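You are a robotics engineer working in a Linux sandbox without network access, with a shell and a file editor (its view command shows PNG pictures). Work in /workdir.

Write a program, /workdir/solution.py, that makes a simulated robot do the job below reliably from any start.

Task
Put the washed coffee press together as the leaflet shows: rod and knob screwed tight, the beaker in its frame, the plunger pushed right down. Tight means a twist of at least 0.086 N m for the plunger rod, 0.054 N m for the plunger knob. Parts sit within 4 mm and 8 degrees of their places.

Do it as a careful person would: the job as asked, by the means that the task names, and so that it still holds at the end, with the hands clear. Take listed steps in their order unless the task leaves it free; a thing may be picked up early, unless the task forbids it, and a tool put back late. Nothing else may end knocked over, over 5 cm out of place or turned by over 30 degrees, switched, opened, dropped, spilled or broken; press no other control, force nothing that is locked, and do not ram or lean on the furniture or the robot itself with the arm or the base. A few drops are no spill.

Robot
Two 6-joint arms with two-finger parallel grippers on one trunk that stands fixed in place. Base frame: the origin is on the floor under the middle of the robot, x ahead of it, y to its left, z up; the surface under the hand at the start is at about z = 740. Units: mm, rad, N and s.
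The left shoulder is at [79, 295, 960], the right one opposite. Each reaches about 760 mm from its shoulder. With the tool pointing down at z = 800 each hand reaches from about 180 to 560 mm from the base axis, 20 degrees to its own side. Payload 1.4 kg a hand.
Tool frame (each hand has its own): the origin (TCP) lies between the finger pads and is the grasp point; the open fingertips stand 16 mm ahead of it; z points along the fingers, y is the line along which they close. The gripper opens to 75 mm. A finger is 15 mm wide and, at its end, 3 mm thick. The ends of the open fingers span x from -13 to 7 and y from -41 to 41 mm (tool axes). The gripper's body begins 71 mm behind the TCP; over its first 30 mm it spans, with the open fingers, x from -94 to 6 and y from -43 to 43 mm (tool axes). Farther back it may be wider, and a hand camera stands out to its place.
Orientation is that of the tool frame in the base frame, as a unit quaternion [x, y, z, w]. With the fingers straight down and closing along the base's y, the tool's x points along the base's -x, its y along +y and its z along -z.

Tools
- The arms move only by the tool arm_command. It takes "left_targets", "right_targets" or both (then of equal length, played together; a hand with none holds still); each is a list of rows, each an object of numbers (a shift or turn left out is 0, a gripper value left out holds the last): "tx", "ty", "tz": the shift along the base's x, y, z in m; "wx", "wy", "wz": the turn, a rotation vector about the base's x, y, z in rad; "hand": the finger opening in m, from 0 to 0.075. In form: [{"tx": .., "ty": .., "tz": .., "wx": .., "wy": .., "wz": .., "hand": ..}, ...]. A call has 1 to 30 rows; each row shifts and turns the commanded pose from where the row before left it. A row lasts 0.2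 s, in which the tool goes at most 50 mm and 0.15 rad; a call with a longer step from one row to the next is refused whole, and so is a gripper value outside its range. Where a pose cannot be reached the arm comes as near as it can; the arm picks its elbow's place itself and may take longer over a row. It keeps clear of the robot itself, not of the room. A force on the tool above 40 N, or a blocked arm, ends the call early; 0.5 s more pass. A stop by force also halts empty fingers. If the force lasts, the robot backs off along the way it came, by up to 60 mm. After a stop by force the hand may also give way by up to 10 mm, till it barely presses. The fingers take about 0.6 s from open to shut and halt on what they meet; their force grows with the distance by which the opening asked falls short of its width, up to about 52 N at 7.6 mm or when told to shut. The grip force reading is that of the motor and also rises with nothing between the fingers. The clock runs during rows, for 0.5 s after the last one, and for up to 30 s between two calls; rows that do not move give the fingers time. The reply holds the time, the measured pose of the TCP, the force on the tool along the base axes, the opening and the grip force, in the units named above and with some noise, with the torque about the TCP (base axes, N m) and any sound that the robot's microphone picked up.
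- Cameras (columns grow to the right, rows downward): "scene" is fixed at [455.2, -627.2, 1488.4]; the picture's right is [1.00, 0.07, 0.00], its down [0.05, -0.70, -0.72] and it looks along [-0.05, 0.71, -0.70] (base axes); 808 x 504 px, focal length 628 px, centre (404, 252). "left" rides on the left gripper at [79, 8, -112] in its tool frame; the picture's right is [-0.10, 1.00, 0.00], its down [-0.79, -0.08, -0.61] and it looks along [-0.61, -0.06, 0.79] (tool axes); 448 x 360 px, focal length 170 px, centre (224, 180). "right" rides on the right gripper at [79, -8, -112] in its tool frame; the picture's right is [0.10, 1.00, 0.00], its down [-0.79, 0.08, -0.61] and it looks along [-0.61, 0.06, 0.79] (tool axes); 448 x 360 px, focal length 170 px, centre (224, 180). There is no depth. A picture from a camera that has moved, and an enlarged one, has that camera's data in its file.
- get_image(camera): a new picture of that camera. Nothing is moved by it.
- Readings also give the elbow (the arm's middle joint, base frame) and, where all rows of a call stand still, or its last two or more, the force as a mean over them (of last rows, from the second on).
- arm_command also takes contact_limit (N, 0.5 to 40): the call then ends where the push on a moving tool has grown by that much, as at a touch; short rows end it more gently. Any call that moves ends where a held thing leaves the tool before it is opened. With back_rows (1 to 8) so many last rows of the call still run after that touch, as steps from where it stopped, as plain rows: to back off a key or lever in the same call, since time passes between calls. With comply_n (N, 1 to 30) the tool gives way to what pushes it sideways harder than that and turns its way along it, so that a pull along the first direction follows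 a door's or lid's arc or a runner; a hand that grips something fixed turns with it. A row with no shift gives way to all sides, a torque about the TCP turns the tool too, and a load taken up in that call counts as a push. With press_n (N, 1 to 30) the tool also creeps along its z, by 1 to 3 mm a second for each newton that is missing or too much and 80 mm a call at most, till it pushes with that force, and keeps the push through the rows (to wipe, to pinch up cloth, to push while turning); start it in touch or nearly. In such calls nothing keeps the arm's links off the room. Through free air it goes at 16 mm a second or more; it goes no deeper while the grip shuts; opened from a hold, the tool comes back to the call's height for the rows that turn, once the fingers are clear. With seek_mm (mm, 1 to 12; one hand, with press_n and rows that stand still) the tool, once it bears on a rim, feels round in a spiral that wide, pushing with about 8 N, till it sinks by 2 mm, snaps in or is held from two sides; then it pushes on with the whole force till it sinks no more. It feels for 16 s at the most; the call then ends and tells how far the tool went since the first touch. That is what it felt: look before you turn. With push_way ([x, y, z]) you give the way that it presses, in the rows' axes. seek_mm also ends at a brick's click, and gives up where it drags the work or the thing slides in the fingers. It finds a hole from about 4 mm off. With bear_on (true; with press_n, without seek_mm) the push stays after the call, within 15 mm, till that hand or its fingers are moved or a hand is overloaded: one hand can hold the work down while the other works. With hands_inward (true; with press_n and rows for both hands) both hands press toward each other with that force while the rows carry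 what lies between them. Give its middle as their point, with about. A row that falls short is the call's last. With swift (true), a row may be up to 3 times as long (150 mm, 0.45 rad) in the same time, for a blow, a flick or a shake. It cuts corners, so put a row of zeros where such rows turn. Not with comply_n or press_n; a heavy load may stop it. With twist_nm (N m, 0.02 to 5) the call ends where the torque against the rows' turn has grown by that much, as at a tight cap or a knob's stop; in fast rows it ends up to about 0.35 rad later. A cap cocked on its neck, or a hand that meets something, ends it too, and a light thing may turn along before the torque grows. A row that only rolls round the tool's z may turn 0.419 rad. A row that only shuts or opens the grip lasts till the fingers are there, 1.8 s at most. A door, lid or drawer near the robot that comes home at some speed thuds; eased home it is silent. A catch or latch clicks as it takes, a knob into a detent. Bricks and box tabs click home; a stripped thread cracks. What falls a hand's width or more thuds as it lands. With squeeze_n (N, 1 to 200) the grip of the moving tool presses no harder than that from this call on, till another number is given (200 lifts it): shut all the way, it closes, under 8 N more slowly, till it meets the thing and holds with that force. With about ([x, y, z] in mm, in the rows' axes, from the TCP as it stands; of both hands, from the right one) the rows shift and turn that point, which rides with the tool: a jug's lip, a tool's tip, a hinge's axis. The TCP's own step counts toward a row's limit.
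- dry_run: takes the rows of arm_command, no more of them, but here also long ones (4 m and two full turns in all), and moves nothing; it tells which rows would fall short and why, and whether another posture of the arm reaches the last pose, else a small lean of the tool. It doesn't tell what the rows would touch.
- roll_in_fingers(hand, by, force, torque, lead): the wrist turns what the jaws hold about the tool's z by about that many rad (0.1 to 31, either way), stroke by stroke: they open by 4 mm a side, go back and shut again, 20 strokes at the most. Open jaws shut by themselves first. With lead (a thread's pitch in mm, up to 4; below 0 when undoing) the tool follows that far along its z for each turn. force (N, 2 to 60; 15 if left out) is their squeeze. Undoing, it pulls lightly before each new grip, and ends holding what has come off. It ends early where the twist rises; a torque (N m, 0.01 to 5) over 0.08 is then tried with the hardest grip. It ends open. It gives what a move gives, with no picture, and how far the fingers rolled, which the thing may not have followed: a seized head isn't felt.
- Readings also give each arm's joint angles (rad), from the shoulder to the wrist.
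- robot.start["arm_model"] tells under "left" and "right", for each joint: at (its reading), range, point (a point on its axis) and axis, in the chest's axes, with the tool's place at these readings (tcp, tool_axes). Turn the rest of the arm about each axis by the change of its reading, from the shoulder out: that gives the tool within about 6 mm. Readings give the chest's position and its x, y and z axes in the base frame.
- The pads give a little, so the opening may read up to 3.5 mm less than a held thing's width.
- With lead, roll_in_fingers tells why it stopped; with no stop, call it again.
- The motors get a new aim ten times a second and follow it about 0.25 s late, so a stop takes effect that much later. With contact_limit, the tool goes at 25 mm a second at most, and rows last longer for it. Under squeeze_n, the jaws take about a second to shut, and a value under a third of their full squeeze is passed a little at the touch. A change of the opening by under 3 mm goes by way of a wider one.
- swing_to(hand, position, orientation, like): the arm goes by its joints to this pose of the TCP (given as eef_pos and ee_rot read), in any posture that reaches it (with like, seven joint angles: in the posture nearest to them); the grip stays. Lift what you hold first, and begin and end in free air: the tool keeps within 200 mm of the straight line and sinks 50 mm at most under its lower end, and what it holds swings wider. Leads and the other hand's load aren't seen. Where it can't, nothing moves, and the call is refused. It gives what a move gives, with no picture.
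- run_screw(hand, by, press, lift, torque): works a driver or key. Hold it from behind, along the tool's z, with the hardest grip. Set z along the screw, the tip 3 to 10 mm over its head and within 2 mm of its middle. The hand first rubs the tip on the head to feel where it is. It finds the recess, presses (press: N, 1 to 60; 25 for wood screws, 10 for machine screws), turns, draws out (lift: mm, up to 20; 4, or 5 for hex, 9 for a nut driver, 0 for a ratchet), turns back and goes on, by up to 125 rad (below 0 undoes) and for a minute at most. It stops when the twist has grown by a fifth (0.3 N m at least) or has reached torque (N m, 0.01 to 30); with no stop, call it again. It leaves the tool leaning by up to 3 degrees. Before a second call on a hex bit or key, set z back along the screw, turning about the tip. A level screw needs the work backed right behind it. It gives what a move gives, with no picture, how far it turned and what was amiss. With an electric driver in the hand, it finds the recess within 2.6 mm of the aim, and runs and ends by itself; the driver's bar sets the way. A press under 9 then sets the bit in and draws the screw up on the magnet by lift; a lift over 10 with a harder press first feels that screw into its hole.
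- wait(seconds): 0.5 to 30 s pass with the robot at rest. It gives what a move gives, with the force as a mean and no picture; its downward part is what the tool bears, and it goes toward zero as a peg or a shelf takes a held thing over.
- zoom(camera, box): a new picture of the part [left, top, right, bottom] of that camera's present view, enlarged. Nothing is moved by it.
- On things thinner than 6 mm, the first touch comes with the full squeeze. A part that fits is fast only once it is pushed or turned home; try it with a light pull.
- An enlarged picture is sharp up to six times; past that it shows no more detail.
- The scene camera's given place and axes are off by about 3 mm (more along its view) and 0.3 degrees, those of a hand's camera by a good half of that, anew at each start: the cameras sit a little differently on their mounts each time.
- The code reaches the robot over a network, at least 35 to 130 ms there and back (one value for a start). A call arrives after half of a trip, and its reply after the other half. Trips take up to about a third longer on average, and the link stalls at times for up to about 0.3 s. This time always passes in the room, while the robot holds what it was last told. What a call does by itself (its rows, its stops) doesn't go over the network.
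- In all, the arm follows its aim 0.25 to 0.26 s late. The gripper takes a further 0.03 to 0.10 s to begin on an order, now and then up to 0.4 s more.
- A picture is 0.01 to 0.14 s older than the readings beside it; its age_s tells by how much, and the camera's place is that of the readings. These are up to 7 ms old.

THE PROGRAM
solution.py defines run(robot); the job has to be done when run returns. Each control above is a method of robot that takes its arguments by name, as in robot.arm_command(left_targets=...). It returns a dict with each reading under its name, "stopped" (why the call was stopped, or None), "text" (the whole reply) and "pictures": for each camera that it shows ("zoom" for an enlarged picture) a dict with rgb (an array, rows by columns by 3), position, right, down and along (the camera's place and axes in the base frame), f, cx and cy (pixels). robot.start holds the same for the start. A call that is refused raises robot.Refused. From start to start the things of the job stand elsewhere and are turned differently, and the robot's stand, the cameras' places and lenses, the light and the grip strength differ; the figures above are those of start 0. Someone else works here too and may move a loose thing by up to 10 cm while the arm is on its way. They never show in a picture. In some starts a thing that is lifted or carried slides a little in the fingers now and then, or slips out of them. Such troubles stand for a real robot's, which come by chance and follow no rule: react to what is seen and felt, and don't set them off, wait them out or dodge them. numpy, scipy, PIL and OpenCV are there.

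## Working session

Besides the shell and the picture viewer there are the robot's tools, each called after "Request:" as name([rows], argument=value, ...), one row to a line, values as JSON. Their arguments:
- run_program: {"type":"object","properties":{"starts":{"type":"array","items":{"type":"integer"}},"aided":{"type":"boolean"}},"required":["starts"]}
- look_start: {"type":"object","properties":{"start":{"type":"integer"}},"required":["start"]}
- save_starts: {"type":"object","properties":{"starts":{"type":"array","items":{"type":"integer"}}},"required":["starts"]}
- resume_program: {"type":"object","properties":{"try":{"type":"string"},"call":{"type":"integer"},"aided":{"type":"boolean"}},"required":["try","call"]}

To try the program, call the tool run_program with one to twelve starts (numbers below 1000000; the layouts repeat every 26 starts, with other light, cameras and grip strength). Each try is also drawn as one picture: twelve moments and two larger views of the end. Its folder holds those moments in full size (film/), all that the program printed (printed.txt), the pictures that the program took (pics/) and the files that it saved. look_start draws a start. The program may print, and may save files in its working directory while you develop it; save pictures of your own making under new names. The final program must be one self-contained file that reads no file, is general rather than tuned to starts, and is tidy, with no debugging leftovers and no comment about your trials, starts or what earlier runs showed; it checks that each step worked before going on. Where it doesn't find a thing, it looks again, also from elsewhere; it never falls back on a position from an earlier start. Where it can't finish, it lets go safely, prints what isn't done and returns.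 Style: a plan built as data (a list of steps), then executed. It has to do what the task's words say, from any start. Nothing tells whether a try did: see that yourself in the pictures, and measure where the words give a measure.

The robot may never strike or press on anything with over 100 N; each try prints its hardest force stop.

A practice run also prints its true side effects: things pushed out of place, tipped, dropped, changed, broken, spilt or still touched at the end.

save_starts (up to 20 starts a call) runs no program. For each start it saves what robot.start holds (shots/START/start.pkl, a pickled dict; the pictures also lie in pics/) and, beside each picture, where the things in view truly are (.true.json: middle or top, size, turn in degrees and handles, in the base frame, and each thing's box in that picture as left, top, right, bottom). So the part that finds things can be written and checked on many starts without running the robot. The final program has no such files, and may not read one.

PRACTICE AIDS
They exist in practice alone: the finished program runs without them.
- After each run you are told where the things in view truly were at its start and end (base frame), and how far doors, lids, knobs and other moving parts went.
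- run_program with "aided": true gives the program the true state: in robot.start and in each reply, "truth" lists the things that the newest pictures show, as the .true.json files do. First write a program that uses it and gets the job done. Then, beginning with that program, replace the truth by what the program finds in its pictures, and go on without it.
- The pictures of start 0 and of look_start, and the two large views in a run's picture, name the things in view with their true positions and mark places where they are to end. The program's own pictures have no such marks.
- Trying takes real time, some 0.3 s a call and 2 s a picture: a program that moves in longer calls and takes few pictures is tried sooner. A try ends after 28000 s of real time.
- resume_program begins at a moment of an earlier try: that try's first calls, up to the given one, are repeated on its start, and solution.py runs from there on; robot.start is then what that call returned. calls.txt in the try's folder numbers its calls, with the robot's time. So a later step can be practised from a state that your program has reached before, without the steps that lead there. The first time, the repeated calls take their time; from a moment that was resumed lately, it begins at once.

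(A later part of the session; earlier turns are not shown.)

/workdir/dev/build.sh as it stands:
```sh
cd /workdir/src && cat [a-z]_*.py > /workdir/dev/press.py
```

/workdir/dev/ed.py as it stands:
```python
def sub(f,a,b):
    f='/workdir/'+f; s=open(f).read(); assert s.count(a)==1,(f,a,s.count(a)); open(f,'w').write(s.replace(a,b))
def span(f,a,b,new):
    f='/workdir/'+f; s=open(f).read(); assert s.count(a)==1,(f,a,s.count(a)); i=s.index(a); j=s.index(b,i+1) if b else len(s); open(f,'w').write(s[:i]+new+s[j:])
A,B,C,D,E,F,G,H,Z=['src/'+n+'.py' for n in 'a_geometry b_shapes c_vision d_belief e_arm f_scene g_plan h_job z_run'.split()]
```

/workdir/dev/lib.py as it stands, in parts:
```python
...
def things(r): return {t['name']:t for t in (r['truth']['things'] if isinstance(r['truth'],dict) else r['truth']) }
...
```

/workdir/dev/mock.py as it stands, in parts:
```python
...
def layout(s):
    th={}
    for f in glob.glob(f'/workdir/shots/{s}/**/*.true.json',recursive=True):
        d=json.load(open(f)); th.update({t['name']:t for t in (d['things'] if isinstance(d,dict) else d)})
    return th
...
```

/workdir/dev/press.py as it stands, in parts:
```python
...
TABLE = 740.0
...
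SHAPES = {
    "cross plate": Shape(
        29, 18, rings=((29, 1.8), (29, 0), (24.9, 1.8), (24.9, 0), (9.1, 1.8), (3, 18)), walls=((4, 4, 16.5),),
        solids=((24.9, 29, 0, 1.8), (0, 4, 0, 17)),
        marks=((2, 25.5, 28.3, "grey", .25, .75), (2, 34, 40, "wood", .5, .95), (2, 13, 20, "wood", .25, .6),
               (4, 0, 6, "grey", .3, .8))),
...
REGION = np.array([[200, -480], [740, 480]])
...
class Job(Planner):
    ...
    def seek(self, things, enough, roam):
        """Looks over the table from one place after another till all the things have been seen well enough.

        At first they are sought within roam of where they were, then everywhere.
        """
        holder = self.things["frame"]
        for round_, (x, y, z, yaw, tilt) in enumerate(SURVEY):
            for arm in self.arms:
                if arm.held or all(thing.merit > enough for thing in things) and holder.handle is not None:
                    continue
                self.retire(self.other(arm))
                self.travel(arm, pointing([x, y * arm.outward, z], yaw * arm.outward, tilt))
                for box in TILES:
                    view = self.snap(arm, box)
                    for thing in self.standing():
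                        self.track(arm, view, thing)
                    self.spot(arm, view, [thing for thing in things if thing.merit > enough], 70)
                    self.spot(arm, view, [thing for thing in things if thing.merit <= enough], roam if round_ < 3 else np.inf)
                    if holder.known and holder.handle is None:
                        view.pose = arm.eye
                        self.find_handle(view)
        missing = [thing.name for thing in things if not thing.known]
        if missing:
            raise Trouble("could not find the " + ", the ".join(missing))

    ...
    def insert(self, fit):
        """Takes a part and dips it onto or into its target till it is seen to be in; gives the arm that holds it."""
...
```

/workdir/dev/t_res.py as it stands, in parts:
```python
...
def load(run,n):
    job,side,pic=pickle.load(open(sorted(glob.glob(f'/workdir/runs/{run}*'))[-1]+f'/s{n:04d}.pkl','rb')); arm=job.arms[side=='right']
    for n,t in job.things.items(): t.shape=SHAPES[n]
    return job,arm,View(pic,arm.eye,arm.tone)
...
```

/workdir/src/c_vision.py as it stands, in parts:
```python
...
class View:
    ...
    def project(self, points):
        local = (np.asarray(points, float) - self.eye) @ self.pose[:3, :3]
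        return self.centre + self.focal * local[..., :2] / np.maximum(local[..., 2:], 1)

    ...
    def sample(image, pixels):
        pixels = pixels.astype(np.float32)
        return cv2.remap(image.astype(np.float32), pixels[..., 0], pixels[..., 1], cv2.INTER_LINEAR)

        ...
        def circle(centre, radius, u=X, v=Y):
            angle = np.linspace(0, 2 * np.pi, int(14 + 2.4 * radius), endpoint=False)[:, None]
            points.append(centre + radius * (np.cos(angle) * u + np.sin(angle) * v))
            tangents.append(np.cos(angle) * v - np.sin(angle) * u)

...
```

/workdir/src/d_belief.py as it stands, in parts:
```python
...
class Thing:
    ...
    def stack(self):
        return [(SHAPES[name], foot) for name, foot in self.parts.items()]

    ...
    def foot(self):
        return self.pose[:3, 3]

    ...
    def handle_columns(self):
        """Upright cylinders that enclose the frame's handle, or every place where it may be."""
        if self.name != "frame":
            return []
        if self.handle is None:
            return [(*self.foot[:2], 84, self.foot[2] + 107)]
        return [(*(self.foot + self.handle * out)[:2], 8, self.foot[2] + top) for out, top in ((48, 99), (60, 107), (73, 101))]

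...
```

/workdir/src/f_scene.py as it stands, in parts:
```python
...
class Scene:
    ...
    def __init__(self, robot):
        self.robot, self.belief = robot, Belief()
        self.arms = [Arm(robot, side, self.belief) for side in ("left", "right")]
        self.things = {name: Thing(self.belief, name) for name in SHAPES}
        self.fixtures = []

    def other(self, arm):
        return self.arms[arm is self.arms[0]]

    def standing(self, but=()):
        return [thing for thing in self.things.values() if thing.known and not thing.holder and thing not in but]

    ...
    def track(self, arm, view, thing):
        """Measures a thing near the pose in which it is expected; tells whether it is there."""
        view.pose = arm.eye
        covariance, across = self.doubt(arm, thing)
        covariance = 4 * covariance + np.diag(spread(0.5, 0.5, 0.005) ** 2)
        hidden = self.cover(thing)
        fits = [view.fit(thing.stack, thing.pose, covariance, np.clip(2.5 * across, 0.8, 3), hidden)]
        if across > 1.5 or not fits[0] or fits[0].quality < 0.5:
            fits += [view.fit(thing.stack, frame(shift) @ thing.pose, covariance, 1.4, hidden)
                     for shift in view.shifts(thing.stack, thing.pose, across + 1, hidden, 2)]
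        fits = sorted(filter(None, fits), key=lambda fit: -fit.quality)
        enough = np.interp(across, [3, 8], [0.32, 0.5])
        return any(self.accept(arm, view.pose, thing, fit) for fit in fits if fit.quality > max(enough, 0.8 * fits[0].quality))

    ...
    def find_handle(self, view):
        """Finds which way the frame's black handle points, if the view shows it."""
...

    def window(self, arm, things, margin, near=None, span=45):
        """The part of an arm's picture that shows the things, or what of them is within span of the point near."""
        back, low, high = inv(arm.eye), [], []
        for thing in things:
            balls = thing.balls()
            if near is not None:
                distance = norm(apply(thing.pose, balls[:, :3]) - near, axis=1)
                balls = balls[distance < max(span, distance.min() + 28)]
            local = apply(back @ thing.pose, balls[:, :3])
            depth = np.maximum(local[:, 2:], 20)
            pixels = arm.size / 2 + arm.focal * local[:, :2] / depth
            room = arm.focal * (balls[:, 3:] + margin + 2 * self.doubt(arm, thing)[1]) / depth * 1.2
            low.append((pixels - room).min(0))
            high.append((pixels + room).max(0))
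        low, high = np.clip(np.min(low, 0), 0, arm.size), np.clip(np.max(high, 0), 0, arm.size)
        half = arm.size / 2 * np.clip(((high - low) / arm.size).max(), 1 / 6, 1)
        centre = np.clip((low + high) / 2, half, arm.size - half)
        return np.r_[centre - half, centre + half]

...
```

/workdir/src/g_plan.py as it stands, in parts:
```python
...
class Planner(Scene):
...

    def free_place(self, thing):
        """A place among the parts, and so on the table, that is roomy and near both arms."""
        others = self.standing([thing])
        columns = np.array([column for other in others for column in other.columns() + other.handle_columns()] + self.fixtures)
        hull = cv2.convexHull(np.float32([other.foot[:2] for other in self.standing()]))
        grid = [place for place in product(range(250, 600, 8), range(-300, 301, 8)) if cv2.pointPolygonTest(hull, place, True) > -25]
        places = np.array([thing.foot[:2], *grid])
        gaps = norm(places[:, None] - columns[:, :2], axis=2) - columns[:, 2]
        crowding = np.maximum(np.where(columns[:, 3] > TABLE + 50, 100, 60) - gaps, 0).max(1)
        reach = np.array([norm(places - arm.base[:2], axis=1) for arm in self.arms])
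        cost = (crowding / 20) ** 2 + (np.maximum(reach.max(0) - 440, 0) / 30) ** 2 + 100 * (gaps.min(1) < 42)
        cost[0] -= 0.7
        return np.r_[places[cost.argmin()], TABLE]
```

```bash
cd /workdir; cat dev/mock.py dev/sim.py dev/t_res.py dev/t_edge.py dev/t_slip2.py dev/harness.py; cat dev/sm.sh dev/lg.sh; ls
```

```text
"""Plans offline from true layouts, with an ideal robot."""
import pickle,glob,json,sys
import press as P; from press import *
from vis import true_base
SHORT={'cross plate':'cross','mesh disc':'mesh','spring plate':'spring'}
def layout(s):
    th={}
    for f in glob.glob(f'/workdir/shots/{s}/**/*.true.json',recursive=True):
        d=json.load(open(f)); th.update({t['name']:t for t in (d['things'] if isinstance(d,dict) else d)})
    return th
class Fake:
    class Refused(Exception): pass
def make(s):
    r=Fake(); r.start=pickle.load(open(f'/workdir/shots/{s}/start.pkl','rb')); job=Job(r); th=layout(s)
    for n,t in job.things.items():
        t.put(frame([*true_base(th,SHORT.get(n,n))[:2],TABLE+t.shape.rest]),spread(.3,.1,.003)); t.merit=2
    a=np.radians(th['press frame']['yaw']); job.things['frame'].handle=np.array([np.cos(a),np.sin(a),0])
    job.seek=lambda *a:None; job.survey()
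    for arm in job.arms: arm.note(arm.home)
    return job
"""Runs the whole plan with an ideal robot and ideal sight, to test the planning."""
import sys,traceback,time; sys.path.insert(0,'/workdir/dev')
import os; os.environ['OMP_NUM_THREADS']='1'; os.environ['OPENBLAS_NUM_THREADS']='1'
from mock import *
np.set_printoptions(precision=2,suppress=True,linewidth=200)
notes=[]; cur={}
def send(s,aims,swift=False):
    s.note(s.reading_for(cur['end']) if cur.get('end') is not None else s.angles); cur['end']=None
Arm.send=send
L=Arm.leads
def leads(s,path,push=0.): cur['end']=path[-1]; cur['rows']=cur.get('rows',0)+len(path); return [s.angles]
Arm.leads=leads
Arm.anchor=lambda s:None
def trim(s,point,goal,free,tol):
    miss=(np.eye(3)-np.outer(free,free)/(free@free))@(goal-point); s.note(s.reading_for(solve(s.base,frame(miss)@s.tool)))
Arm.trim=trim
def grip(s,o,f=200):
    if o: s.opening=o
    else:
        t=min([t for t in cur['job'].things.values() if t.known and t.name in GRIPS],key=lambda t:norm(t.point(GRIPS[t.name].height)-s.tool[:3,3])); s.opening=GRIPS[t.name].width-2
Arm.grip=grip
Scene.look=lambda s,arm,*th,**k:[True]*len(th)
Job.hangs=lambda *a:True
Scene.orient=lambda *a:None
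S=Job.stroke
def stroke(s,arm,path,p):
    a=abs(path[0]-path[-1])[5]; S(arm,path,p); cur['n']=cur.get('n',0)+1; cur['ang']=a; return .1+.2*(cur['n']>4)
Job.stroke=stroke
SE=Job.measure
def measure(s,eyes,t,d): t.level=min(t.level,cur['fit'].seat); return SE(s,eyes,t,d)
Job.measure=measure
CG=Job.choose_grasp
def cg(s,t,*a):
    r=CG(s,t,*a); notes.append(f'{t.name[:2]}:{r[0].side[0]}{np.arccos(-r[1][2,2]):.2f}'); return r
Job.choose_grasp=cg
def variant(s,k):
    job=make(s)
    if k:
        rng=np.random.default_rng(1000*s+k); T=job.things
        if k%2:
            for t in T.values(): t.put(frame(t.foot*[1,-1,1]),spread(.3,.1,.003))
        shift=np.r_[rng.uniform(-20,20),rng.uniform(-30,30),0]
        for t in T.values(): t.put(frame(t.foot+shift),spread(.3,.1,.003))
        for n in rng.permutation(['cross plate','lid','knob','frame','beaker'])[:2]:
            for _ in range(50):
                a=rng.uniform(0,7); p=T[n].foot+rng.uniform(30,90)*np.array([np.cos(a),np.sin(a),0])
                if 260<p[0]<660 and all(norm((p-o.foot)[:2])>o.shape.radius+T[n].shape.radius+45+25*('frame' in (o.name,n)) for o in T.values() if o is not T[n]): T[n].put(frame(p),spread(.3,.1,.003)); break
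        for _ in range(50):
            a=rng.uniform(0,7); T['frame'].handle=np.array([np.cos(a),np.sin(a),0])
            if all(norm((T['frame'].foot+75*T['frame'].handle-o.foot)[:2])>o.shape.radius+20 for o in T.values() if o.name!='frame'): break
        job.survey()
    return job
def one(sk):
    s,k=sk; notes.clear(); cur.clear(); job=cur['job']=variant(s,k); t0=time.time(); ok=True
    try:
        for label,step,*a in PLAN[1:]:
            cur.update(n=0,fit=a[0] if a else None); step(job,*a)
            if step is Job.tighten: notes.append('sw%.1f'%cur['ang'])
            if step is Job.make_room: notes.append(str([int(norm((job.things['cross plate'].foot-a.base)[:2])) for a in job.arms]))
    except Trouble as e: notes.append(f'FAIL {step.__name__}: {e} @'+traceback.extract_tb(sys.exc_info()[2])[-2].name); ok=False; pickle.dump(job.things and {n:(t.foot,t.known) for n,t in job.things.items()},open(f'/workdir/tmp/fail{s}_{k}.pkl','wb'))
    except Exception as e: notes.append(traceback.format_exc()[-500:]); ok=False
    return ok,f'{s}/{k} {time.time()-t0:.0f}s '+' '.join(notes)
if __name__=='__main__':
    from multiprocessing import Pool
    ks=eval(sys.argv[1]); ss=eval(sys.argv[2]) if len(sys.argv)>2 else range(13)
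    res=Pool(2).map(one,[(s,k) for k in ks for s in ss],1)
    for ok,t in res:
        if not ok or len(res)<=13: print(t if len(res)<=13 else t.split()[0]+' '+t[t.find('FAIL'):])
    print(sum(r[0] for r in res),'of',len(res))
import sys,glob,pickle; sys.path.insert(0,'/workdir/dev')
from press import *
np.set_printoptions(precision=2,suppress=True,linewidth=200)
def load(run,n):
    job,side,pic=pickle.load(open(sorted(glob.glob(f'/workdir/runs/{run}*'))[-1]+f'/s{n:04d}.pkl','rb')); arm=job.arms[side=='right']
    for n,t in job.things.items(): t.shape=SHAPES[n]
    return job,arm,View(pic,arm.eye,arm.tone)
if __name__=='__main__':
  for a in sys.argv[2:]:
    run,n=a.split(':'); job,arm,v=load(run,int(n)); t=job.things[sys.argv[1]]
    cov,ac=job.doubt(arm,t); f=v.fit(t.stack,t.pose,4*cov+np.diag(spread(.5,.5,.005)**2),3,job.cover(t))
    R=np.kron(np.eye(2),v.pose[:3,:3].T); k=np.array([1,1,1,57,57,57])
    print(a,arm.side,'q%.2f'%f.quality,'res',R@difference(f.pose,t.pose)*k,'sd fit',np.sqrt(np.diag(R@f.covariance@R.T))*k,'sd prior',np.sqrt(np.diag(R@cov@R.T))*k,'dist %.0f'%norm(t.foot-v.eye))
from t_res import *
import os
ims=[]
for run in sorted(glob.glob('/workdir/runs/03[34]_start*')):
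    name=os.path.basename(run); ns=sorted(int(os.path.basename(f)[1:5]) for f in glob.glob(run+'/s0*.pkl'))[:4]
    xs,ys=np.arange(150,600,2.),np.arange(-350,350,2.); G=np.stack(np.broadcast_arrays(xs[::-1,None],ys[None,::-1],TABLE),-1)
    acc=np.zeros(G.shape[:2]+(3,)); 
    for n in ns:
        job,arm,v=load(name,n); px=v.project(G); ins=v.sample(v.inside,px)>.99
        w=v.sample(warmth(v.rgb),px)-arm.tone[0]
        acc[ins]=np.clip(128+w[ins]*400,0,255)[:,None]
    im=acc.astype(np.uint8); cv2.putText(im,name[9:],(3,14),0,.5,(0,255,255)); ims.append(im)
cv2.imwrite('/workdir/tmp/a.png',np.vstack([np.hstack(ims[i:i+4]) for i in range(0,16,4)]))
from t_res import *
import re,os
ims=[]
def test(name,n,ds):
    job,arm,v=load(name,n); t=next(a.held for a in job.arms if a.held)
    hidden=job.cover(t); cov=4*job.doubt(arm,t)[0]+np.diag(spread(1,2,.01)**2)
    for d in ds:
        f=v.fit(t.stack,t.pose@frame(-Z*d),cov,3,hidden); im=v.rgb.copy()
        for u,w in zip(v.project(f.points),f.weights): cv2.circle(im,tuple(np.round(u*4).astype(int).tolist()),3,(0,255,0) if w>.4 else (255,0,0),-1,cv2.LINE_AA,2)
        cv2.putText(im,f'{name[4:]} {n} d{d} {(t.foot-f.pose[:3,3])@t.axis:.0f} q{f.quality:.2f} S{f.weights.sum():.0f}',(3,14),0,.5,(255,255,0)); ims.append(im[...,::-1])
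test('034_start30',492,(25,30)); test('034_start30',582,(30,)); test('034_start36',506,(0,25)); test('034_start36',510,(0,)); test('034_start28',602,(0,)); test('034_start28',606,(5,)); test('034_start32',584,(0,))
cv2.imwrite('/workdir/tmp/a.png',np.vstack([np.hstack(ims[i:i+3]) for i in range(0,9,3)]))
"""Development wrapper: logs, overlays, checkpoints."""
import sys,pickle,os,traceback,time
import numpy as np,cv2
import press as P
np.set_printoptions(precision=1,suppress=True,linewidth=200)
class Rec:
    def __init__(s,robot): s.r=robot; s.n=0; s.start=robot.start; s.Refused=robot.Refused; s.last=None; s.truth={}; s.clock=0
    def __getattr__(s,name):
        if name.startswith('__'): raise AttributeError(name)
        def f(**k):
            s.n+=1; r=getattr(s.r,name)(**k); s.last=r; s.clock=r.get('clock',s.clock)
            if r.get('truth'): s.truth.update({t['name']:t for t in r['truth']})
            if r.get('stopped'): log('STOP',r['stopped'])
            for l in r['text'].split('\n'):
                if any(w in l for w in('sound','heard','short','thud','click','crack','slid')): log('  TEXT',l[:200])
            return r
        return f
rec=None; views=[]
def log(*a): print(f'[{rec.n if rec else 0}]',*a,file=open('log.txt','a'))
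def wrap(cls,name,after=None,before=None):
    f=getattr(cls,name)
    def g(s,*a,**k):
        if before: before(s,*a,**k)
        r=f(s,*a,**k)
        if after: after(r,s,*a,**k)
        return r
    setattr(cls,name,g)
fits=[]
wrap(P.View,'fit',lambda r,s,*a:fits.append((s,r)))
def draw(view,fit,col):
    if fit is None: return
    for u,w in zip(view.project(fit.points),fit.weights): cv2.circle(view.over,tuple(np.round(u*4).astype(int).tolist()),3,col if w>.4 else (255,0,0),-1,cv2.LINE_AA,2)
def flush():
    while views:
        v=views.pop(); cv2.imwrite(f'v{v.n:04d}.jpg',v.over[...,::-1],[1,92])
def snapped(v,s,arm,box):
    flush(); v.n=rec.n; v.over=v.rgb.copy(); cv2.putText(v.over,f'{rec.n} {arm.side[0]}',(3,14),0,.5,(255,255,0)); views.append(v); cv2.imwrite(f'r{v.n:04d}.png',v.rgb[...,::-1])
    if DUMP:
        robot=s.robot; s.robot=None
        attach(s,None)
        pickle.dump((s,arm.side,dict(rgb=v.rgb,f=v.focal,cx=v.centre[0]+.5,cy=v.centre[1]+.5)),open(f's{v.n:04d}.pkl','wb')); attach(s,robot)
wrap(P.Scene,'snap',snapped); DUMP=True
sur=[0]
wrap(P.Belief,'surprise',lambda r,*a:sur.__setitem__(0,r))
pre={}
def tracked(ok,s,arm,view,t):
    f=max([f for v,f in fits if f],key=lambda f:f.quality,default=None); draw(view,f,(0,255,0) if ok else (0,160,255))
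    if not ok or VERBOSE: log(f'   {arm.side[0]} {t.name[:6]}',('ok' if ok else 'NO'),f'q{f.quality:.2f} n{len(f.points)} s{sur[0]:.1f}' if f else '-',f'sd{pre["sd"]:.1f}',t.foot-pre['p'] if ok else '')
def pretrack(s,arm,view,t): fits.clear(); sur[0]=-1; pre.update(p=t.foot,sd=s.doubt(arm,t)[1])
wrap(P.Scene,'track',tracked,pretrack); VERBOSE=True
def spotted(r,s,arm,view,things,roam=0):
    if things: log('   spot',arm.side[0],[(t.name[:6],*t.foot[:2].round().astype(int).tolist(),round(float(t.merit),1)) for t in r])
wrap(P.Scene,'spot',spotted)
def attach(job,robot):
    job.robot=robot
    for a in job.arms: a.robot=robot
    job.mishaps=(P.Trouble,robot.Refused,np.linalg.LinAlgError) if robot else None
def save(job,i):
    robot=job.robot; attach(job,None); pickle.dump((job,i,rec.n),open(f'step{i}.pkl','wb')); attach(job,robot)
def run(robot,resume=None,stop=99,extra=None):
    global rec
    rec=Rec(robot); first=0
    if resume: job,first,rec.n=pickle.load(open(resume,'rb')); attach(job,rec)
    else: job=P.Job(rec)
    if isinstance(first,str): first=99
    try:
        for i,(_,step,*args) in list(enumerate(P.PLAN))[first:stop]:
            save(job,i); log('STEP',i,_,'t',rec.clock,time.strftime('%H:%M:%S')); why=job.attempt(step,args)
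            if why: log('GIVE UP',why); print(f'[{rec.n}] step {i}',why); job.give_up(); flush(); return
        save(job,min(stop,len(P.PLAN))); log('END',rec.clock,time.strftime('%H:%M:%S'))
        if extra: extra(job)
    except Exception as e: log('FAIL',traceback.format_exc()); print(f'[{rec.n}]',repr(e))
    flush()
#!/bin/sh
# sm.sh RUN : one summary a start
for d in /workdir/runs/$1_start*; do echo "== ${d##*/} $(cat $d/printed.txt | tr '\n' ' ' | cut -c1-200)"
awk '/STEP/{st=$3} /TROUBLE|GIVE|FAIL|RELOC|TEXT|STOP/{print "  s" st, $0} ' $d/log.txt | sed -E "s/'_run_module_as_main', |'_run_code', |'<module>', //g" | cut -c1-150
awk '/STEP/{st=$3; if(st==5||st==8) printf "\n  %s:", st==5?"rod":"knob"} /stroke/{if(st==5||st==8) printf " %s/%s", lv, substr($5,2)} /level/{lv=$5} /hangs/{h=h " " $3} /wiggle/{w=w " s" st} /slid/{s=s " " $4} /level (plunger|beaker|lid|mesh|spring)/{l=l " " $(NF>7&&($3=="mesh"||$3=="spring")?6:5)} END{print "\n  hangs" h, "| wiggle" w, "| slid" s, "| levels" l}' $d/log.txt | sed 1d
done
#!/bin/sh
# lg.sh RUN [from-call [to-call]] : the log without the routine lines
f=$(ls -d /workdir/runs/$1* | tail -1)/log.txt
awk -v a=${2:-0} -v b=${3:-99999} '{n=$1; gsub(/[][]/,"",n); if (n+0>=a && n+0<=b) print}' $f | grep -v -E "${SKIP:-^\[[0-9]+\]   +(nudge|grip|glide|travel|[lr] [a-z ]+ ok|spot)|\]  rel}" | sed -E 's/ +/ /g' | cut -c1-${W:-170}
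dev
pics
runs
shots
solution.py
src
src_old1
src_old2
src_old3
src_old4
src_old5
start0
tmp
```

```bash
cd /workdir; dev/sm.sh 034 | grep -v '^  s[0-9]' | cut -c1-330; python3 - <<'E'
import glob,json,collections
c=collections.Counter()
for f in glob.glob('/workdir/shots/*/**/*scene.true.json',recursive=True):
    d=json.load(open(f))
    for t in (d['things'] if isinstance(d,dict) else d): c[t['name']]+=1
print(c)
E
```

```text
== 034_start27 [767] step 5 the rod is not seen on its thread 
  rod: 11.9/.06 11.5/.10 11.1/.07 10.7/.05 10.2/.10 9.7/.10 9.2/.09 8.7/.08 8.3/.07
  hangs True | wiggle | slid | levels 2.8 3.1
== 034_start28 
  rod: 13.1/.06 12.7/.09 12.2/.06 11.7/.04 11.2/.08 10.8/.06 10.3/.03 9.8/.07 9.3/.07 8.8/.08 8.3/.07 7.8/.21 8.6/.12 7.0/.14 7.1/.28 7.6/.21
  knob: 151.5/.18 151.2/.18 151.1/.11 150.9/.18 150.7/.19 150.4/.19 150.2/.17 149.9/.17 149.7/.16 149.4/.15 149.2/.16 149.0/.17 148.7/.13 148.6/.18 148.2/.11 148.1/.17 147.8/.24 147.5/.35 147.9/.35
  hangs True True | wiggle | slid slide 48.0 2.3 8.3 | levels 1.9 3.4 14.5 12.3 2.0 4.2
== 034_start30 [706] step 10 lost sight of the beaker 
  rod: 12.6/.10 12.5/.09 12.1/.10 11.7/.09 11.3/.09 10.8/.09 10.4/.07 9.5/.10 9.3/.12 8.9/.10 8.4/.12 7.9/.20 6.9/.29
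  knob: 150.8/.05 150.1/.07 149.9/.07 149.3/.06 148.8/.04 148.7/.05 148.2/.03 147.9/.05 147.5/.03 147.1/.05 146.6/.08 146.3/.36 146.6/.29
  hangs True True | wiggle s9 | slid slide 47.7 3.3 | levels 1.4 3.3 13.0 1.5
== 034_start31 
  rod: 13.1/.08 13.1/.10 12.7/.11 12.3/.05 11.4/.08 10.8/.08 10.2/.09 9.7/.10 9.2/.07 8.8/.11 8.3/.11 7.8/.17 7.7/.19 7.6/.18 6.5/.17 7.2/.23 7.4/.14 6.5/.16 7.1/.21 7.3/.25
  knob: 151.3/.05 151.0/.01 150.7/.04 150.4/.07 150.1/.08 149.8/.05 149.5/.06 149.1/.04 148.6/.03 148.2/.04 147.8/.08 147.4/.26 146.8/.16
  hangs True True | wiggle s9 | slid slide 50.2 1.6 4.8 | levels 2.6 3.3 11.9 0.5 7.1
== 034_start32 
  rod: 13.0/.08 12.9/.10 12.7/.09 12.2/.12 11.7/.05 11.3/.07 10.8/.07 10.2/.08 9.6/.06 9.0/.06 8.6/.03 8.1/.10 7.8/.19 7.7/.18 7.1/.20 7.3/.13 6.5/.23 6.5/.16 7.1/.20 6.9/.24
  knob: 151.6/.11 151.1/.10 150.7/.08 150.3/.09 150.0/.10 149.6/.13 149.3/.09 148.9/.11 148.5/.12 148.1/.10 147.6/.10 147.3/.34 146.9/.31
  hangs True True | wiggle s9 s10 | slid slide 48.7 -0.8 8.3 | levels 2.6 3.2 11.9 0.8 6.1
== 034_start35 
  rod: 13.2/.05 13.0/.04 12.6/.04 12.2/.04 11.7/.03 11.2/.00 10.7/.00 10.2/.03 9.7/.03 9.2/.03 8.7/.03 8.3/.19 8.0/.13 7.2/.06 6.4/.17 7.1/.14 6.8/.21 6.2/.12 6.6/.18 6.2/.16
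  knob: 150.9/.06 150.4/.05 150.0/.01 149.8/.03 149.3/.05 148.9/.01 148.6/.03 148.2/.02 147.8/.04 147.5/.02 147.3/.03 146.7/.25 146.7/.28
  hangs True True | wiggle s9 | slid slide 49.1 1.6 9.6 | levels 2.0 3.3 13.3 1.1 5.6
== 034_start36 
  rod: 13.3/.06 13.0/.08 12.6/.09 12.2/.01 11.7/.10 11.2/.07 10.7/.09 10.2/.09 9.7/.10 9.1/.09 8.6/.06 8.1/.18 7.3/.20 6.6/.12 7.2/.19 6.9/.18 6.5/.15 7.0/.20 7.0/.20
  knob: 150.9/.05 150.7/.02 150.4/.09 150.1/.05 149.6/.11 149.3/.08 148.8/.09 148.6/.08 148.2/.06 147.7/.06 147.3/.11 146.9/.34 146.5/.30
  hangs True True | wiggle s9 | slid slide 48.0 1.9 7.3 | levels 2.5 3.3 11.5 3.0 2.7 4.3
== 034_start37 
  rod: 13.6/.09 13.7/.04 13.4/.08 13.0/.02 12.5/0.02 12.0/.08 11.5/.07 11.0/.06 10.5/.08 10.0/.05 9.5/.09 9.0/.22 8.6/.18 7.1/.19
  knob: 150.6/.05 150.3/.07 150.2/.07 149.8/.09 149.6/.06 149.4/.08 148.9/.05 148.5/.08 148.1/.11 147.8/.05 147.3/.04 146.9/.31 146.4/.34
  hangs True True | wiggle | slid slide 48.5 -0.4 7.5 | levels 1.8 3.2 12.5 1.6 5.6
Counter({'cross plate': 13, 'mesh disc': 13, 'spring plate': 13, 'press lid': 13, 'glass beaker': 13, 'press frame': 13, 'plunger rod': 13, 'plunger knob': 13, 'pizza box lid flap': 13, 'drying board': 12, 'tea towel': 11, 'pizza box right lid wing': 10, 'pizza box lid': 8, 'yellow napkin': 2, 'pizza box right back ear': 1, 'pizza box right side': 1, 'pizza box back wall': 1, 'leaflet': 1, 'pizza box left lid wing': 1})
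```

```bash
cd /workdir; for s in 28 32 36; do echo == $s; awk '/STEP 10/{p=1} p' runs/034_start$s*/log.txt | grep -v -E 'nudge|grip' | sed -E 's/ +/ /g' | cut -c1-110 | head -42; done
```

```text
== 28
[586] STEP 10 stand the beaker in its frame t 1156.4 00:36:14
[586] grasp beaker left tilt 1.18 [-60.3 69.2 58.8 -15.3 -10. -4.2]
[589] travel l [ 393.1 -253. 817.5] miss [-0.6 -2.7 4.1 -0.5 -0.3 -0.3]
[591] l beaker ok q0.49 n273 s2.0 sd2.4 [ 0.1 -0.4 -0. ]
[592] glide l miss [-0.4 -1.3 -0.5 0.1 -0. 0.2]
[593] l beaker ok q0.43 n244 s1.1 sd2.0 [-0. -0.2 -0. ]
[594] glide l miss [-0.6 0.1 -1.5 0.2 0. 0.2]
[598] glide l miss [ 0.8 -3.5 14.2 -1.3 -0.6 -0. ]
[601] travel l [ 515.1 -163.6 920.1] miss [ 2.8 -2.9 8.9 -0.6 -1.1 -0.3]
[602] l beaker ok q0.62 n110 s1.8 sd2.1 [-1.1 0. 2.3]
[602] l frame ok q0.55 n103 s1.5 sd2.2 [ 0.1 -0.2 -0. ]
[604] travel r [ 476.4 -297.6 936.9] miss [ 0. 0.2 0.4 -0.2 -0.2 0.2]
[605] r frame ok q0.56 n210 s2.3 sd2.1 [ 0. -0. -0.]
[606] r frame ok q0.54 n148 s2.3 sd0.3 [ 0.2 0.1 -0. ]
[606] r beaker ok q0.55 n82 s1.9 sd1.9 [-0.4 0. -0.4]
[607] l frame ok q0.49 n108 s1.8 sd0.3 [ 0. -0.1 -0. ]
[607] l beaker ok q0.60 n72 s1.0 sd0.6 [-0.2 0. -0. ]
[607] rel [-6.8 3.3 24.1] lean [-0.7 -2. ]
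[608] glide l miss [-0.3 0.8 -1.7 -0. -0.4 0.5]
[609] r frame ok q0.53 n111 s1.3 sd0.2 [ 0.1 0. -0. ]
[609] r beaker ok q0.63 n79 s1.4 sd1.6 [-0. -0.4 0.8]
[610] l frame ok q0.44 n102 s0.7 sd1.4 [ 0. 0. -0.]
[610] l beaker ok q0.55 n72 s0.9 sd0.6 [-0.1 0. -0. ]
[610] rel [ 0.4 -3.1 11.7] lean [ 0.3 -0.3]
[615] r frame ok q0.52 n112 s1.0 sd0.2 [ 0. 0. -0.]
[615] r beaker ok q0.59 n78 s1.2 sd1.1 [-0.2 -0.1 -0.2]
[616] l frame ok q0.46 n103 s1.3 sd1.0 [ 0. 0. -0.]
[616] l beaker ok q0.53 n72 s0.8 sd0.5 [-0. 0. -0.]
[616] rel [ 1.2 -2.5 12.4] lean [ 0.4 -0.2]
[616] aligned 12.4
[618] r frame ok q0.60 n90 s2.0 sd2.0 [-1.3 2. -0. ]
[618] r beaker ok q0.40 n50 s0.8 sd2.8 [ 0.2 0.3 -0.1]
[619] l frame ok q0.48 n88 s1.0 sd1.3 [ 0. -0.1 -0. ]
[619] l beaker ok q0.51 n45 s0.4 sd1.0 [-0. 0. -0.]
[619] rel [ -0.3 0.6 -10.2] lean [-1.3 -1. ]
[619] inserted
[620] slid to 8.3 1.5
[623] glide l miss [-2.3 0.7 -1.4 1. 0.3 -0.1]
[624] l frame ok q0.43 n157 s1.9 sd3.5 [-1.1 2.3 -0. ]
[624] l beaker ok q0.48 n268 s2.9 sd2.5 [-0.1 -1.1 -1.8]
[625] r frame ok q0.54 n100 s1.4 sd1.4 [-1. -0.5 -0. ]
[625] r beaker ok q0.50 n327 s3.1 sd0.8 [ 0.6 -0.1 0.7]
== 32
[516] STEP 10 stand the beaker in its frame t 1018.0 00:33:31
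[516] grasp beaker left tilt 1.22 [-58. 76.6 45.8 -12.3 -0. -0. ]
[519] travel l [ 416.1 -268.9 817.1] miss [-2.2 -3.8 4. -0.5 -0.4 -0.5]
[521] l beaker NO q0.50 n285 s5.4 sd3.1 
[521] spot l []
[521] RELOCATE beaker
[522] spot l []
[522] TROUBLE the beaker is not where it was ['<module>', 'stack', 'insert', 'present', 'pick', 'relocate']
[522] RECOVER
[525] glide l miss [-0.3 0.5 -1.3 0.4 0.3 0. ]
[526] glide l miss [-1.1 0.9 -4.1 0.7 0.5 -0. ]
[527] glide l miss [-0.3 0.9 -0.6 0.5 0.3 0. ]
[531] travel l [ 310. 140. 1010.] miss [-1.4 -0.4 -3.4 0.5 0.7 -0. ]
[532] l frame ok q0.72 n213 s0.8 sd2.7 [ 0. 0. -0.]
[532] l beaker ok q0.65 n114 s3.1 sd2.2 [4.4 0.2 0. ]
[532] spot l [('frame', 475, -106, 1.1)]
[533] l frame NO - sd0.3 
[533] l beaker NO - sd0.6 
[533] spot l []
[533] spot l []
[536] travel r [ 310. -140. 1010.] miss [-0.3 0.8 -0.7 -0.3 0.3 -0.1]
[537] r frame ok q0.69 n236 s1.4 sd2.1 [ 0.1 0.1 -0. ]
[537] r beaker ok q0.49 n373 s1.6 sd1.2 [ 0.8 -0.3 0. ]
[537] spot r [('frame', 475, -106, 2.1)]
[537] spot r []
[538] r frame ok q0.69 n187 s0.9 sd0.2 [ 0. 0. -0.]
[538] r beaker NO - sd0.3 
[538] spot r [('frame', 475, -106, 3.1)]
[538] spot r []
[541] travel l [ 340. 200. 1010.] miss [ 0.5 -0.4 -1.5 0.2 0.1 -0.2]
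[542] l frame ok q0.72 n241 s1.4 sd2.8 [-0.1 0.1 -0. ]
[542] l beaker ok q0.55 n371 s2.1 sd1.2 [ 0.5 -0.1 -0.1]
[542] spot l [('frame', 475, -106, 4.1)]
[542] spot l []
[543] l frame NO - sd0.2 
[543] l beaker NO - sd0.4 
[543] spot l []
[543] spot l []
[546] travel r [ 340. -200. 1010.] miss [ 0.2 0.2 -1. 0.3 -0.1 0. ]
[547] r frame ok q0.69 n83 s0.6 sd2.3 [ 0. 0. -0.]
[547] r beaker ok q0.49 n316 s1.8 sd1.0 [ 0.1 -0.3 -0. ]
[547] spot r []
== 36
[491] STEP 10 stand the beaker in its frame t 1029.9 00:33:15
[491] grasp beaker right tilt 1.22 [ 18.5 35.9 135.5 -61.3 -0. -0. ]
[495] travel r [ 464.3 -164.9 817.1] miss [-0.1 -1. 1. -0.3 -0.4 -0.3]
[497] r beaker ok q0.40 n272 s1.8 sd2.7 [-0.2 0.7 0. ]
[498] glide r miss [-0.4 -0.5 -0.9 -0.4 0.3 -0.2]
[499] r beaker ok q0.41 n238 s1.3 sd1.4 [-0.2 -0.4 0. ]
[500] glide r miss [-0.1 -0. -0.8 0. 0.2 -0.3]
[503] glide r miss [ 2.6 0.5 5.3 0.3 -1. -0. ]
[505] travel r [532.4 -13.8 920.6] miss [ 3.9 -0.2 7. 0.8 -1.4 -0.3]
[506] r beaker ok q0.52 n123 s1.5 sd2.1 [-0.4 -1.2 -1. ]
[506] r frame ok q0.60 n84 s1.5 sd2.2 [ 0.2 0.3 -0. ]
[508] travel l [440.9 123.5 992.3] miss [ 0.8 -1. 0.3 -0.1 -0.6 -0.6]
[509] l frame ok q0.72 n204 s0.8 sd2.4 [ 0. -0. -0.]
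[510] l frame ok q0.70 n141 s0.9 sd0.2 [ 0. -0. -0.]
[510] l beaker NO q0.47 n81 s8.2 sd1.5 
[511] r frame ok q0.65 n87 s2.0 sd0.4 [ 0.1 0.1 -0. ]
[511] r beaker ok q0.44 n72 s1.5 sd0.6 [-0.8 -0.5 -0.1]
[511] rel [-7. -2.2 23.6] lean [ 0.9 -1.5]
[512] glide r miss [ 1. 1.9 3.6 0.4 -0.6 0.1]
[513] l frame ok q0.71 n102 s1.0 sd0.2 [ 0. -0. -0.]
[513] l beaker NO q0.62 n90 s5.6 sd1.6 
[514] r frame ok q0.66 n78 s1.1 sd1.7 [ 0.1 0.2 -0. ]
[514] r beaker ok q0.54 n85 s2.0 sd0.5 [-0.5 -0.2 0.1]
[514] rel [-0.4 -1.2 6.7] lean [ 0.5 -0.8]
[516] l frame ok q0.75 n105 s1.3 sd0.2 [ 0. -0. -0.]
[516] l beaker NO q0.57 n86 s5.7 sd1.2 
[517] r frame ok q0.62 n102 s0.8 sd1.1 [ 0.1 0.1 -0. ]
[517] r beaker ok q0.47 n80 s1.9 sd0.5 [-0.4 -0.1 0. ]
[517] rel [ 1.5 1.3 10.4] lean [ 0.1 -0.3]
[521] l frame ok q0.74 n108 s1.8 sd0.1 [ 0. -0. -0.]
[521] l beaker NO q0.58 n88 s6.4 sd1.1 
[522] r frame ok q0.66 n102 s0.7 sd0.9 [ 0.1 0.1 -0. ]
[522] r beaker ok q0.46 n77 s0.8 sd0.5 [-0.1 -0. -0. ]
[522] rel [ 2.1 1.3 11.2] lean [-0. -0.3]
[522] aligned 11.2
[524] l frame ok q0.40 n100 s3.5 sd2.0 [-1. -1.4 -0. ]
[524] l beaker ok q0.50 n65 s3.7 sd2.9 [-2.2 -2. -1. ]
[525] r frame NO q0.50 n57 s5.4 sd1.2 
[525] r beaker NO q0.53 n80 s6.4 sd1.0 
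[525] rel [-2.1 -2.1 -8.9] lean [0.4 0.2]
[525] inserted
[526] slid to 7.3 3.4
```

```bash
cd /workdir; python3 - <<'E'
import glob,cv2,numpy as np
ims=[]
for s in (0,1,2,3,4,7):
    f=glob.glob(f'/workdir/shots/{s}/**/*scene.png',recursive=True)[0]; im=cv2.imread(f)[60:440,120:700]; cv2.putText(im,str(s),(3,14),0,.5,(0,255,255)); ims.append(im)
cv2.imwrite('tmp/a.png',np.vstack([np.hstack(ims[:3]),np.hstack(ims[3:])]))
E
python3 - <<'E'
import sys; sys.path.insert(0,'/workdir/dev')
from mock import *
for s in (0,1,3):
    th=layout(s)
    for n,t in th.items():
        if any(w in n for w in('pizza','towel','napkin','leaflet','board')): print(s,n,{k:v for k,v in t.items() if k not in('name','box')})
E
```

```text
0 drying board {'centre': [343.0, 80.0, 749.0], 'size': [90.0, 250.0, 18.0], 'yaw': -48.0, 'tilt': 0, 'foot_top_z': [740.0, 758.0]}
0 leaflet {'centre': [549.0, 326.0, 873.0], 'size': [420.0, 193.0, 265.0], 'yaw': -49.0, 'tilt': 0, 'foot_top_z': [740.0, 1005.0]}
0 pizza box lid flap {'centre': [182.0, 292.0, 741.0], 'handles': [[193.0, 280.0, 741.0]], 'moves': 'turns', 'axis': [-0.71, -0.71, 0.0], 'pivot': [166.0, 308.0, 741.0], 'now': 0.0, 'shut_open': [90.0, 0.0]}
0 pizza box left lid wing {'centre': [181.0, 447.0, 741.0], 'handles': [[203.0, 450.0, 741.0]], 'moves': 'turns', 'axis': [0.71, -0.71, 0.0], 'pivot': [164.0, 434.0, 741.0], 'now': 0.0, 'shut_open': [90.0, 0.0]}
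0 pizza box lid {'centre': [101.0, 372.0, 741.0], 'moves': 'turns', 'axis': [-0.71, -0.71, 0.0], 'pivot': [37.0, 437.0, 741.0], 'now': 0.0, 'shut_open': [90.0, 0.0]}
1 drying board {'centre': [501.0, 101.0, 749.0], 'size': [90.0, 250.0, 18.0], 'yaw': -83.0, 'tilt': 0, 'foot_top_z': [740.0, 758.0]}
1 tea towel {'centre': [437.0, -407.0, 757.0], 'corners': [[383.0, -510.0, 741.0], [516.0, -504.0, 762.0], [530.0, -306.0, 744.0], [412.0, -304.0, 751.0]], 'top_z': 797.0}
1 pizza box lid flap {'centre': [485.0, 378.0, 741.0], 'handles': [[485.0, 362.0, 741.0]], 'moves': 'turns', 'axis': [-1.0, 0.0, 0.0], 'pivot': [485.0, 401.0, 741.0], 'now': 0.0, 'shut_open': [90.0, 0.0]}
3 tea towel {'centre': [386.0, -407.0, 757.0], 'corners': [[333.0, -510.0, 741.0], [466.0, -504.0, 762.0], [480.0, -306.0, 744.0], [362.0, -304.0, 751.0]], 'top_z': 797.0}
3 drying board {'centre': [487.0, 212.0, 749.0], 'size': [90.0, 250.0, 18.0], 'yaw': -90.0, 'tilt': 0, 'foot_top_z': [740.0, 758.0]}
3 pizza box lid flap {'centre': [435.0, 377.0, 741.0], 'handles': [[435.0, 361.0, 741.0]], 'moves': 'turns', 'axis': [-1.0, 0.0, 0.0], 'pivot': [435.0, 400.0, 741.0], 'now': 0.0, 'shut_open': [90.0, 0.0]}
3 pizza box right lid wing {'centre': [326.0, 487.0, 741.0], 'handles': [[309.0, 475.0, 741.0]], 'moves': 'turns', 'axis': [0.0, 1.0, 0.0], 'pivot': [348.0, 491.0, 741.0], 'now': 0.0, 'shut_open': [90.0, 0.0]}
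3 yellow napkin {'centre': [627.0, -411.0, 755.0], 'corners': [[649.0, -516.0, 741.0], [695.0, -365.0, 744.0], [534.0, -327.0, 741.0], [530.0, -412.0, 745.0]], 'top_z': 786.0}
3 pizza box lid {'centre': [435.0, 491.0, 741.0], 'moves': 'turns', 'axis': [-1.0, 0.0, 0.0], 'pivot': [435.0, 582.0, 741.0], 'now': 0.0, 'shut_open': [90.0, 0.0]}
```

View /workdir/tmp/a.png

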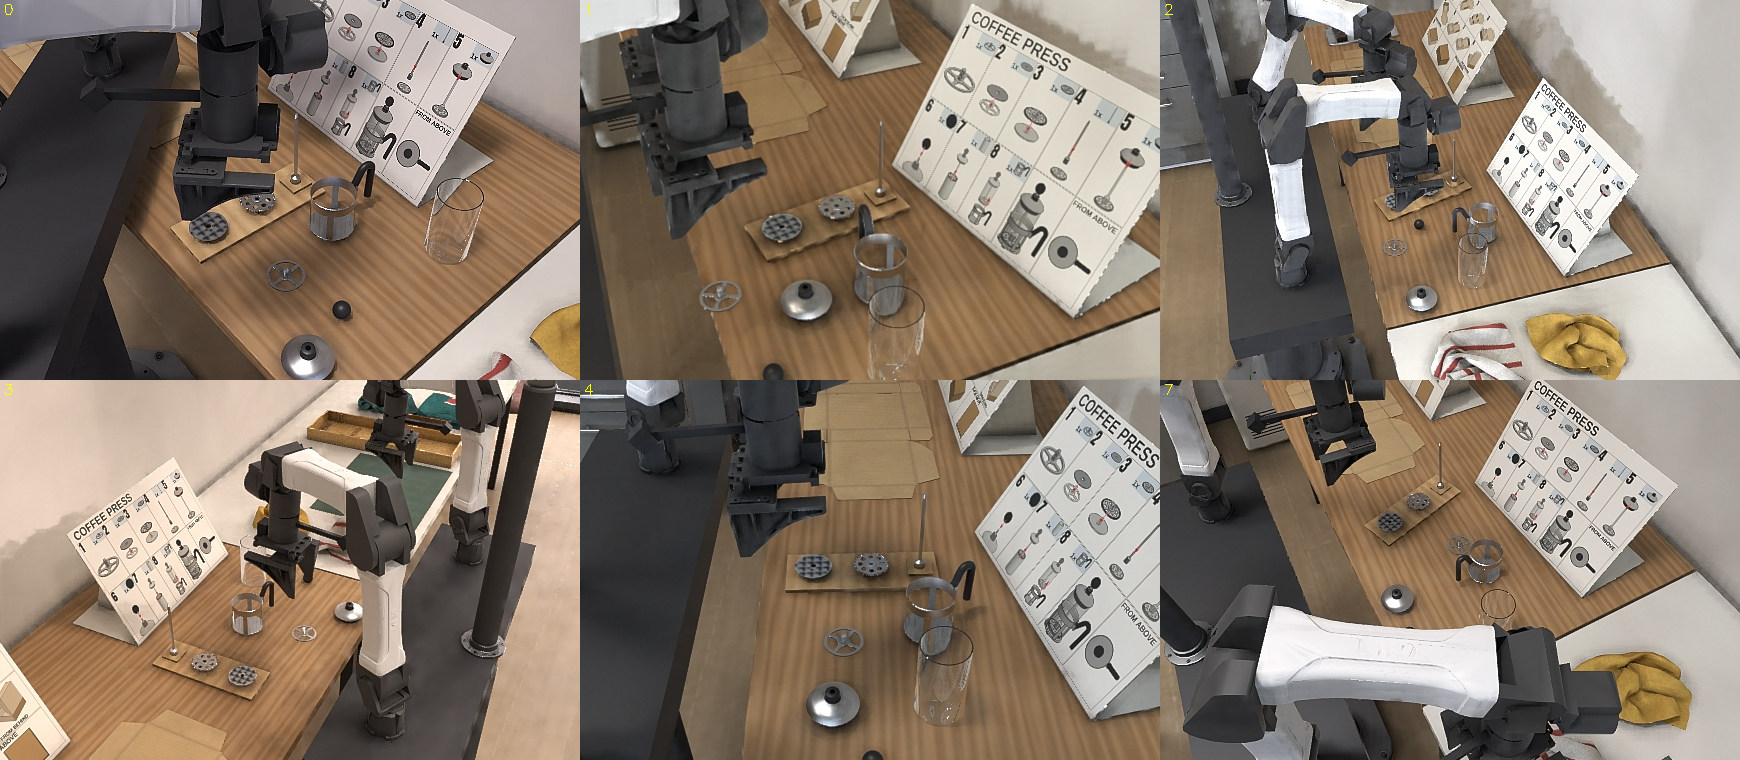

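```bash
cd /workdir; rm -rf src_old6; cp -r src src_old6; cd dev; cat ed.py; python3 - <<'E'
from ed import *
sub(F,'''        self.fixtures = []
''','''        self.fixtures, self.table = [], np.zeros((0, 2), np.float32)
''')
sub(F,'''    def window(self, arm''','''    def note_table(self, view):
        """Widens the known outline of the table by the plain wood that a view shows."""
        cells = np.stack(np.meshgrid(*(np.arange(low - 60, high, 6) for low, high in REGION.T), TABLE), -1)[:, :, 0]
        wood = cv2.erode(np.uint8(view.sample(1 - view.grey, view.project(cells)) > 0.9), np.ones((3, 3)))
        if wood.any():
            self.table = cv2.convexHull(np.float32([*self.table, *cells[wood > 0, :2]]))[:, 0]

    def window(self, arm''')
span(G,'    def free_place(self, thing):','        return np.r_[places[cost.argmin()], TABLE]\n','''    def free_place(self, thing):
        """A place among the parts that is roomy, well in from the table's edge and near both arms."""
        others = self.standing([thing])
        columns = np.array([column for other in others for column in other.columns() + other.handle_columns()] + self.fixtures)
        among = cv2.convexHull(np.float32([other.foot[:2] for other in self.standing()]))
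        grid = [place for place in product(range(250, 600, 8), range(-300, 301, 8)) if cv2.pointPolygonTest(among, place, True) > -50]
        places = np.array([thing.foot[:2], *grid])
        inland = np.array([cv2.pointPolygonTest(self.table, tuple(place), True) for place in places])
        gaps = norm(places[:, None] - columns[:, :2], axis=2) - columns[:, 2]
        crowding = np.maximum(np.where(columns[:, 3] > TABLE + 50, 100, 60) - gaps, 0).max(1)
        reach = np.array([norm(places - arm.base[:2], axis=1) for arm in self.arms]).max(0)
        cost = norm(np.maximum([crowding / 20, (reach - 440) / 30, (65 - inland) / 12], 0), axis=0) ** 2 + 100 * (gaps.min(1) < 42)
        cost[0] -= 0.7
        return np.r_[places[cost.argmin()], TABLE]
''')
sub(H,'''                    if holder.known and holder.handle is None:
                        view.pose = arm.eye
                        self.find_handle(view)
''','''                    view.pose = arm.eye
                    self.note_table(view)
                    if holder.known and holder.handle is None:
                        self.find_handle(view)
''')
E
grep -n "return np.r_\[places" ../src/g_plan.py; sh build.sh
cat > t_table.py <<'E'
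from t_res import *
import os
ims=[]
for run in sorted(glob.glob('/workdir/runs/03[34]_start*')):
    name=os.path.basename(run); job0,i,n1=pickle.load(open(run+'/step1.pkl','rb')); job0.table=np.zeros((0,2),np.float32)
    ns=[n for n in sorted(int(os.path.basename(f)[1:5]) for f in glob.glob(run+'/s0*.pkl')) if n<=n1]
    xs,ys=np.arange(150,700,2.),np.arange(-400,400,2.); G=np.stack(np.broadcast_arrays(xs[::-1,None],ys[None,::-1],TABLE),-1)
    acc=np.zeros(G.shape[:2]+(3,),np.uint8)
    for n in ns:
        job,arm,v=load(name,n); job0.note_table(v); px=v.project(G); ins=v.sample(v.inside,px)>.99
        acc[ins]=v.sample(v.rgb,px)[ins][:,::-1]
    P=lambda p:(int((400-p[1])/2),int((700-p[0])/2))
    cv2.polylines(acc,[np.array([P(p) for p in job0.table])],True,(0,255,0))
    for t in job0.things.values(): t.shape=SHAPES[t.name]; cv2.circle(acc,P(t.foot),int(t.shape.radius/2),(255,0,0))
    p=job0.free_place(job0.things['cross plate']); cv2.circle(acc,P(p),15,(0,0,255),2)
    cv2.putText(acc,name[9:]+' in %.0f r%.0f'%(cv2.pointPolygonTest(job0.table,tuple(p[:2]),True),max(norm((p-a.base)[:2]) for a in job0.arms)),(3,14),0,.5,(0,255,255)); ims.append(acc)
cv2.imwrite('/workdir/tmp/a.png',np.vstack([np.hstack(ims[i:i+4]) for i in range(0,16,4)]))
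E
python3 t_table.py
```

```text
def sub(f,a,b):
    f='/workdir/'+f; s=open(f).read(); assert s.count(a)==1,(f,a,s.count(a)); open(f,'w').write(s.replace(a,b))
def span(f,a,b,new):
    f='/workdir/'+f; s=open(f).read(); assert s.count(a)==1,(f,a,s.count(a)); i=s.index(a); j=s.index(b,i+1) if b else len(s); open(f,'w').write(s[:i]+new+s[j:])
A,B,C,D,E,F,G,H,Z=['src/'+n+'.py' for n in 'a_geometry b_shapes c_vision d_belief e_arm f_scene g_plan h_job z_run'.split()]
207:        return np.r_[places[cost.argmin()], TABLE]
208:        return np.r_[places[cost.argmin()], TABLE]Traceback (most recent call last):
  File "/workdir/dev/t_table.py", line 15, in <module>
    p=job0.free_place(job0.things['cross plate']); cv2.circle(acc,P(p),15,(0,0,255),2)
  File "/workdir/dev/press.py", line 1206, in free_place
    columns = np.array([column for other in others for column in other.columns() + other.handle_columns()] + self.fixtures)
                                                                                                             ^^^^^^^^^^^^^
AttributeError: 'Job' object has no attribute 'fixtures'
```

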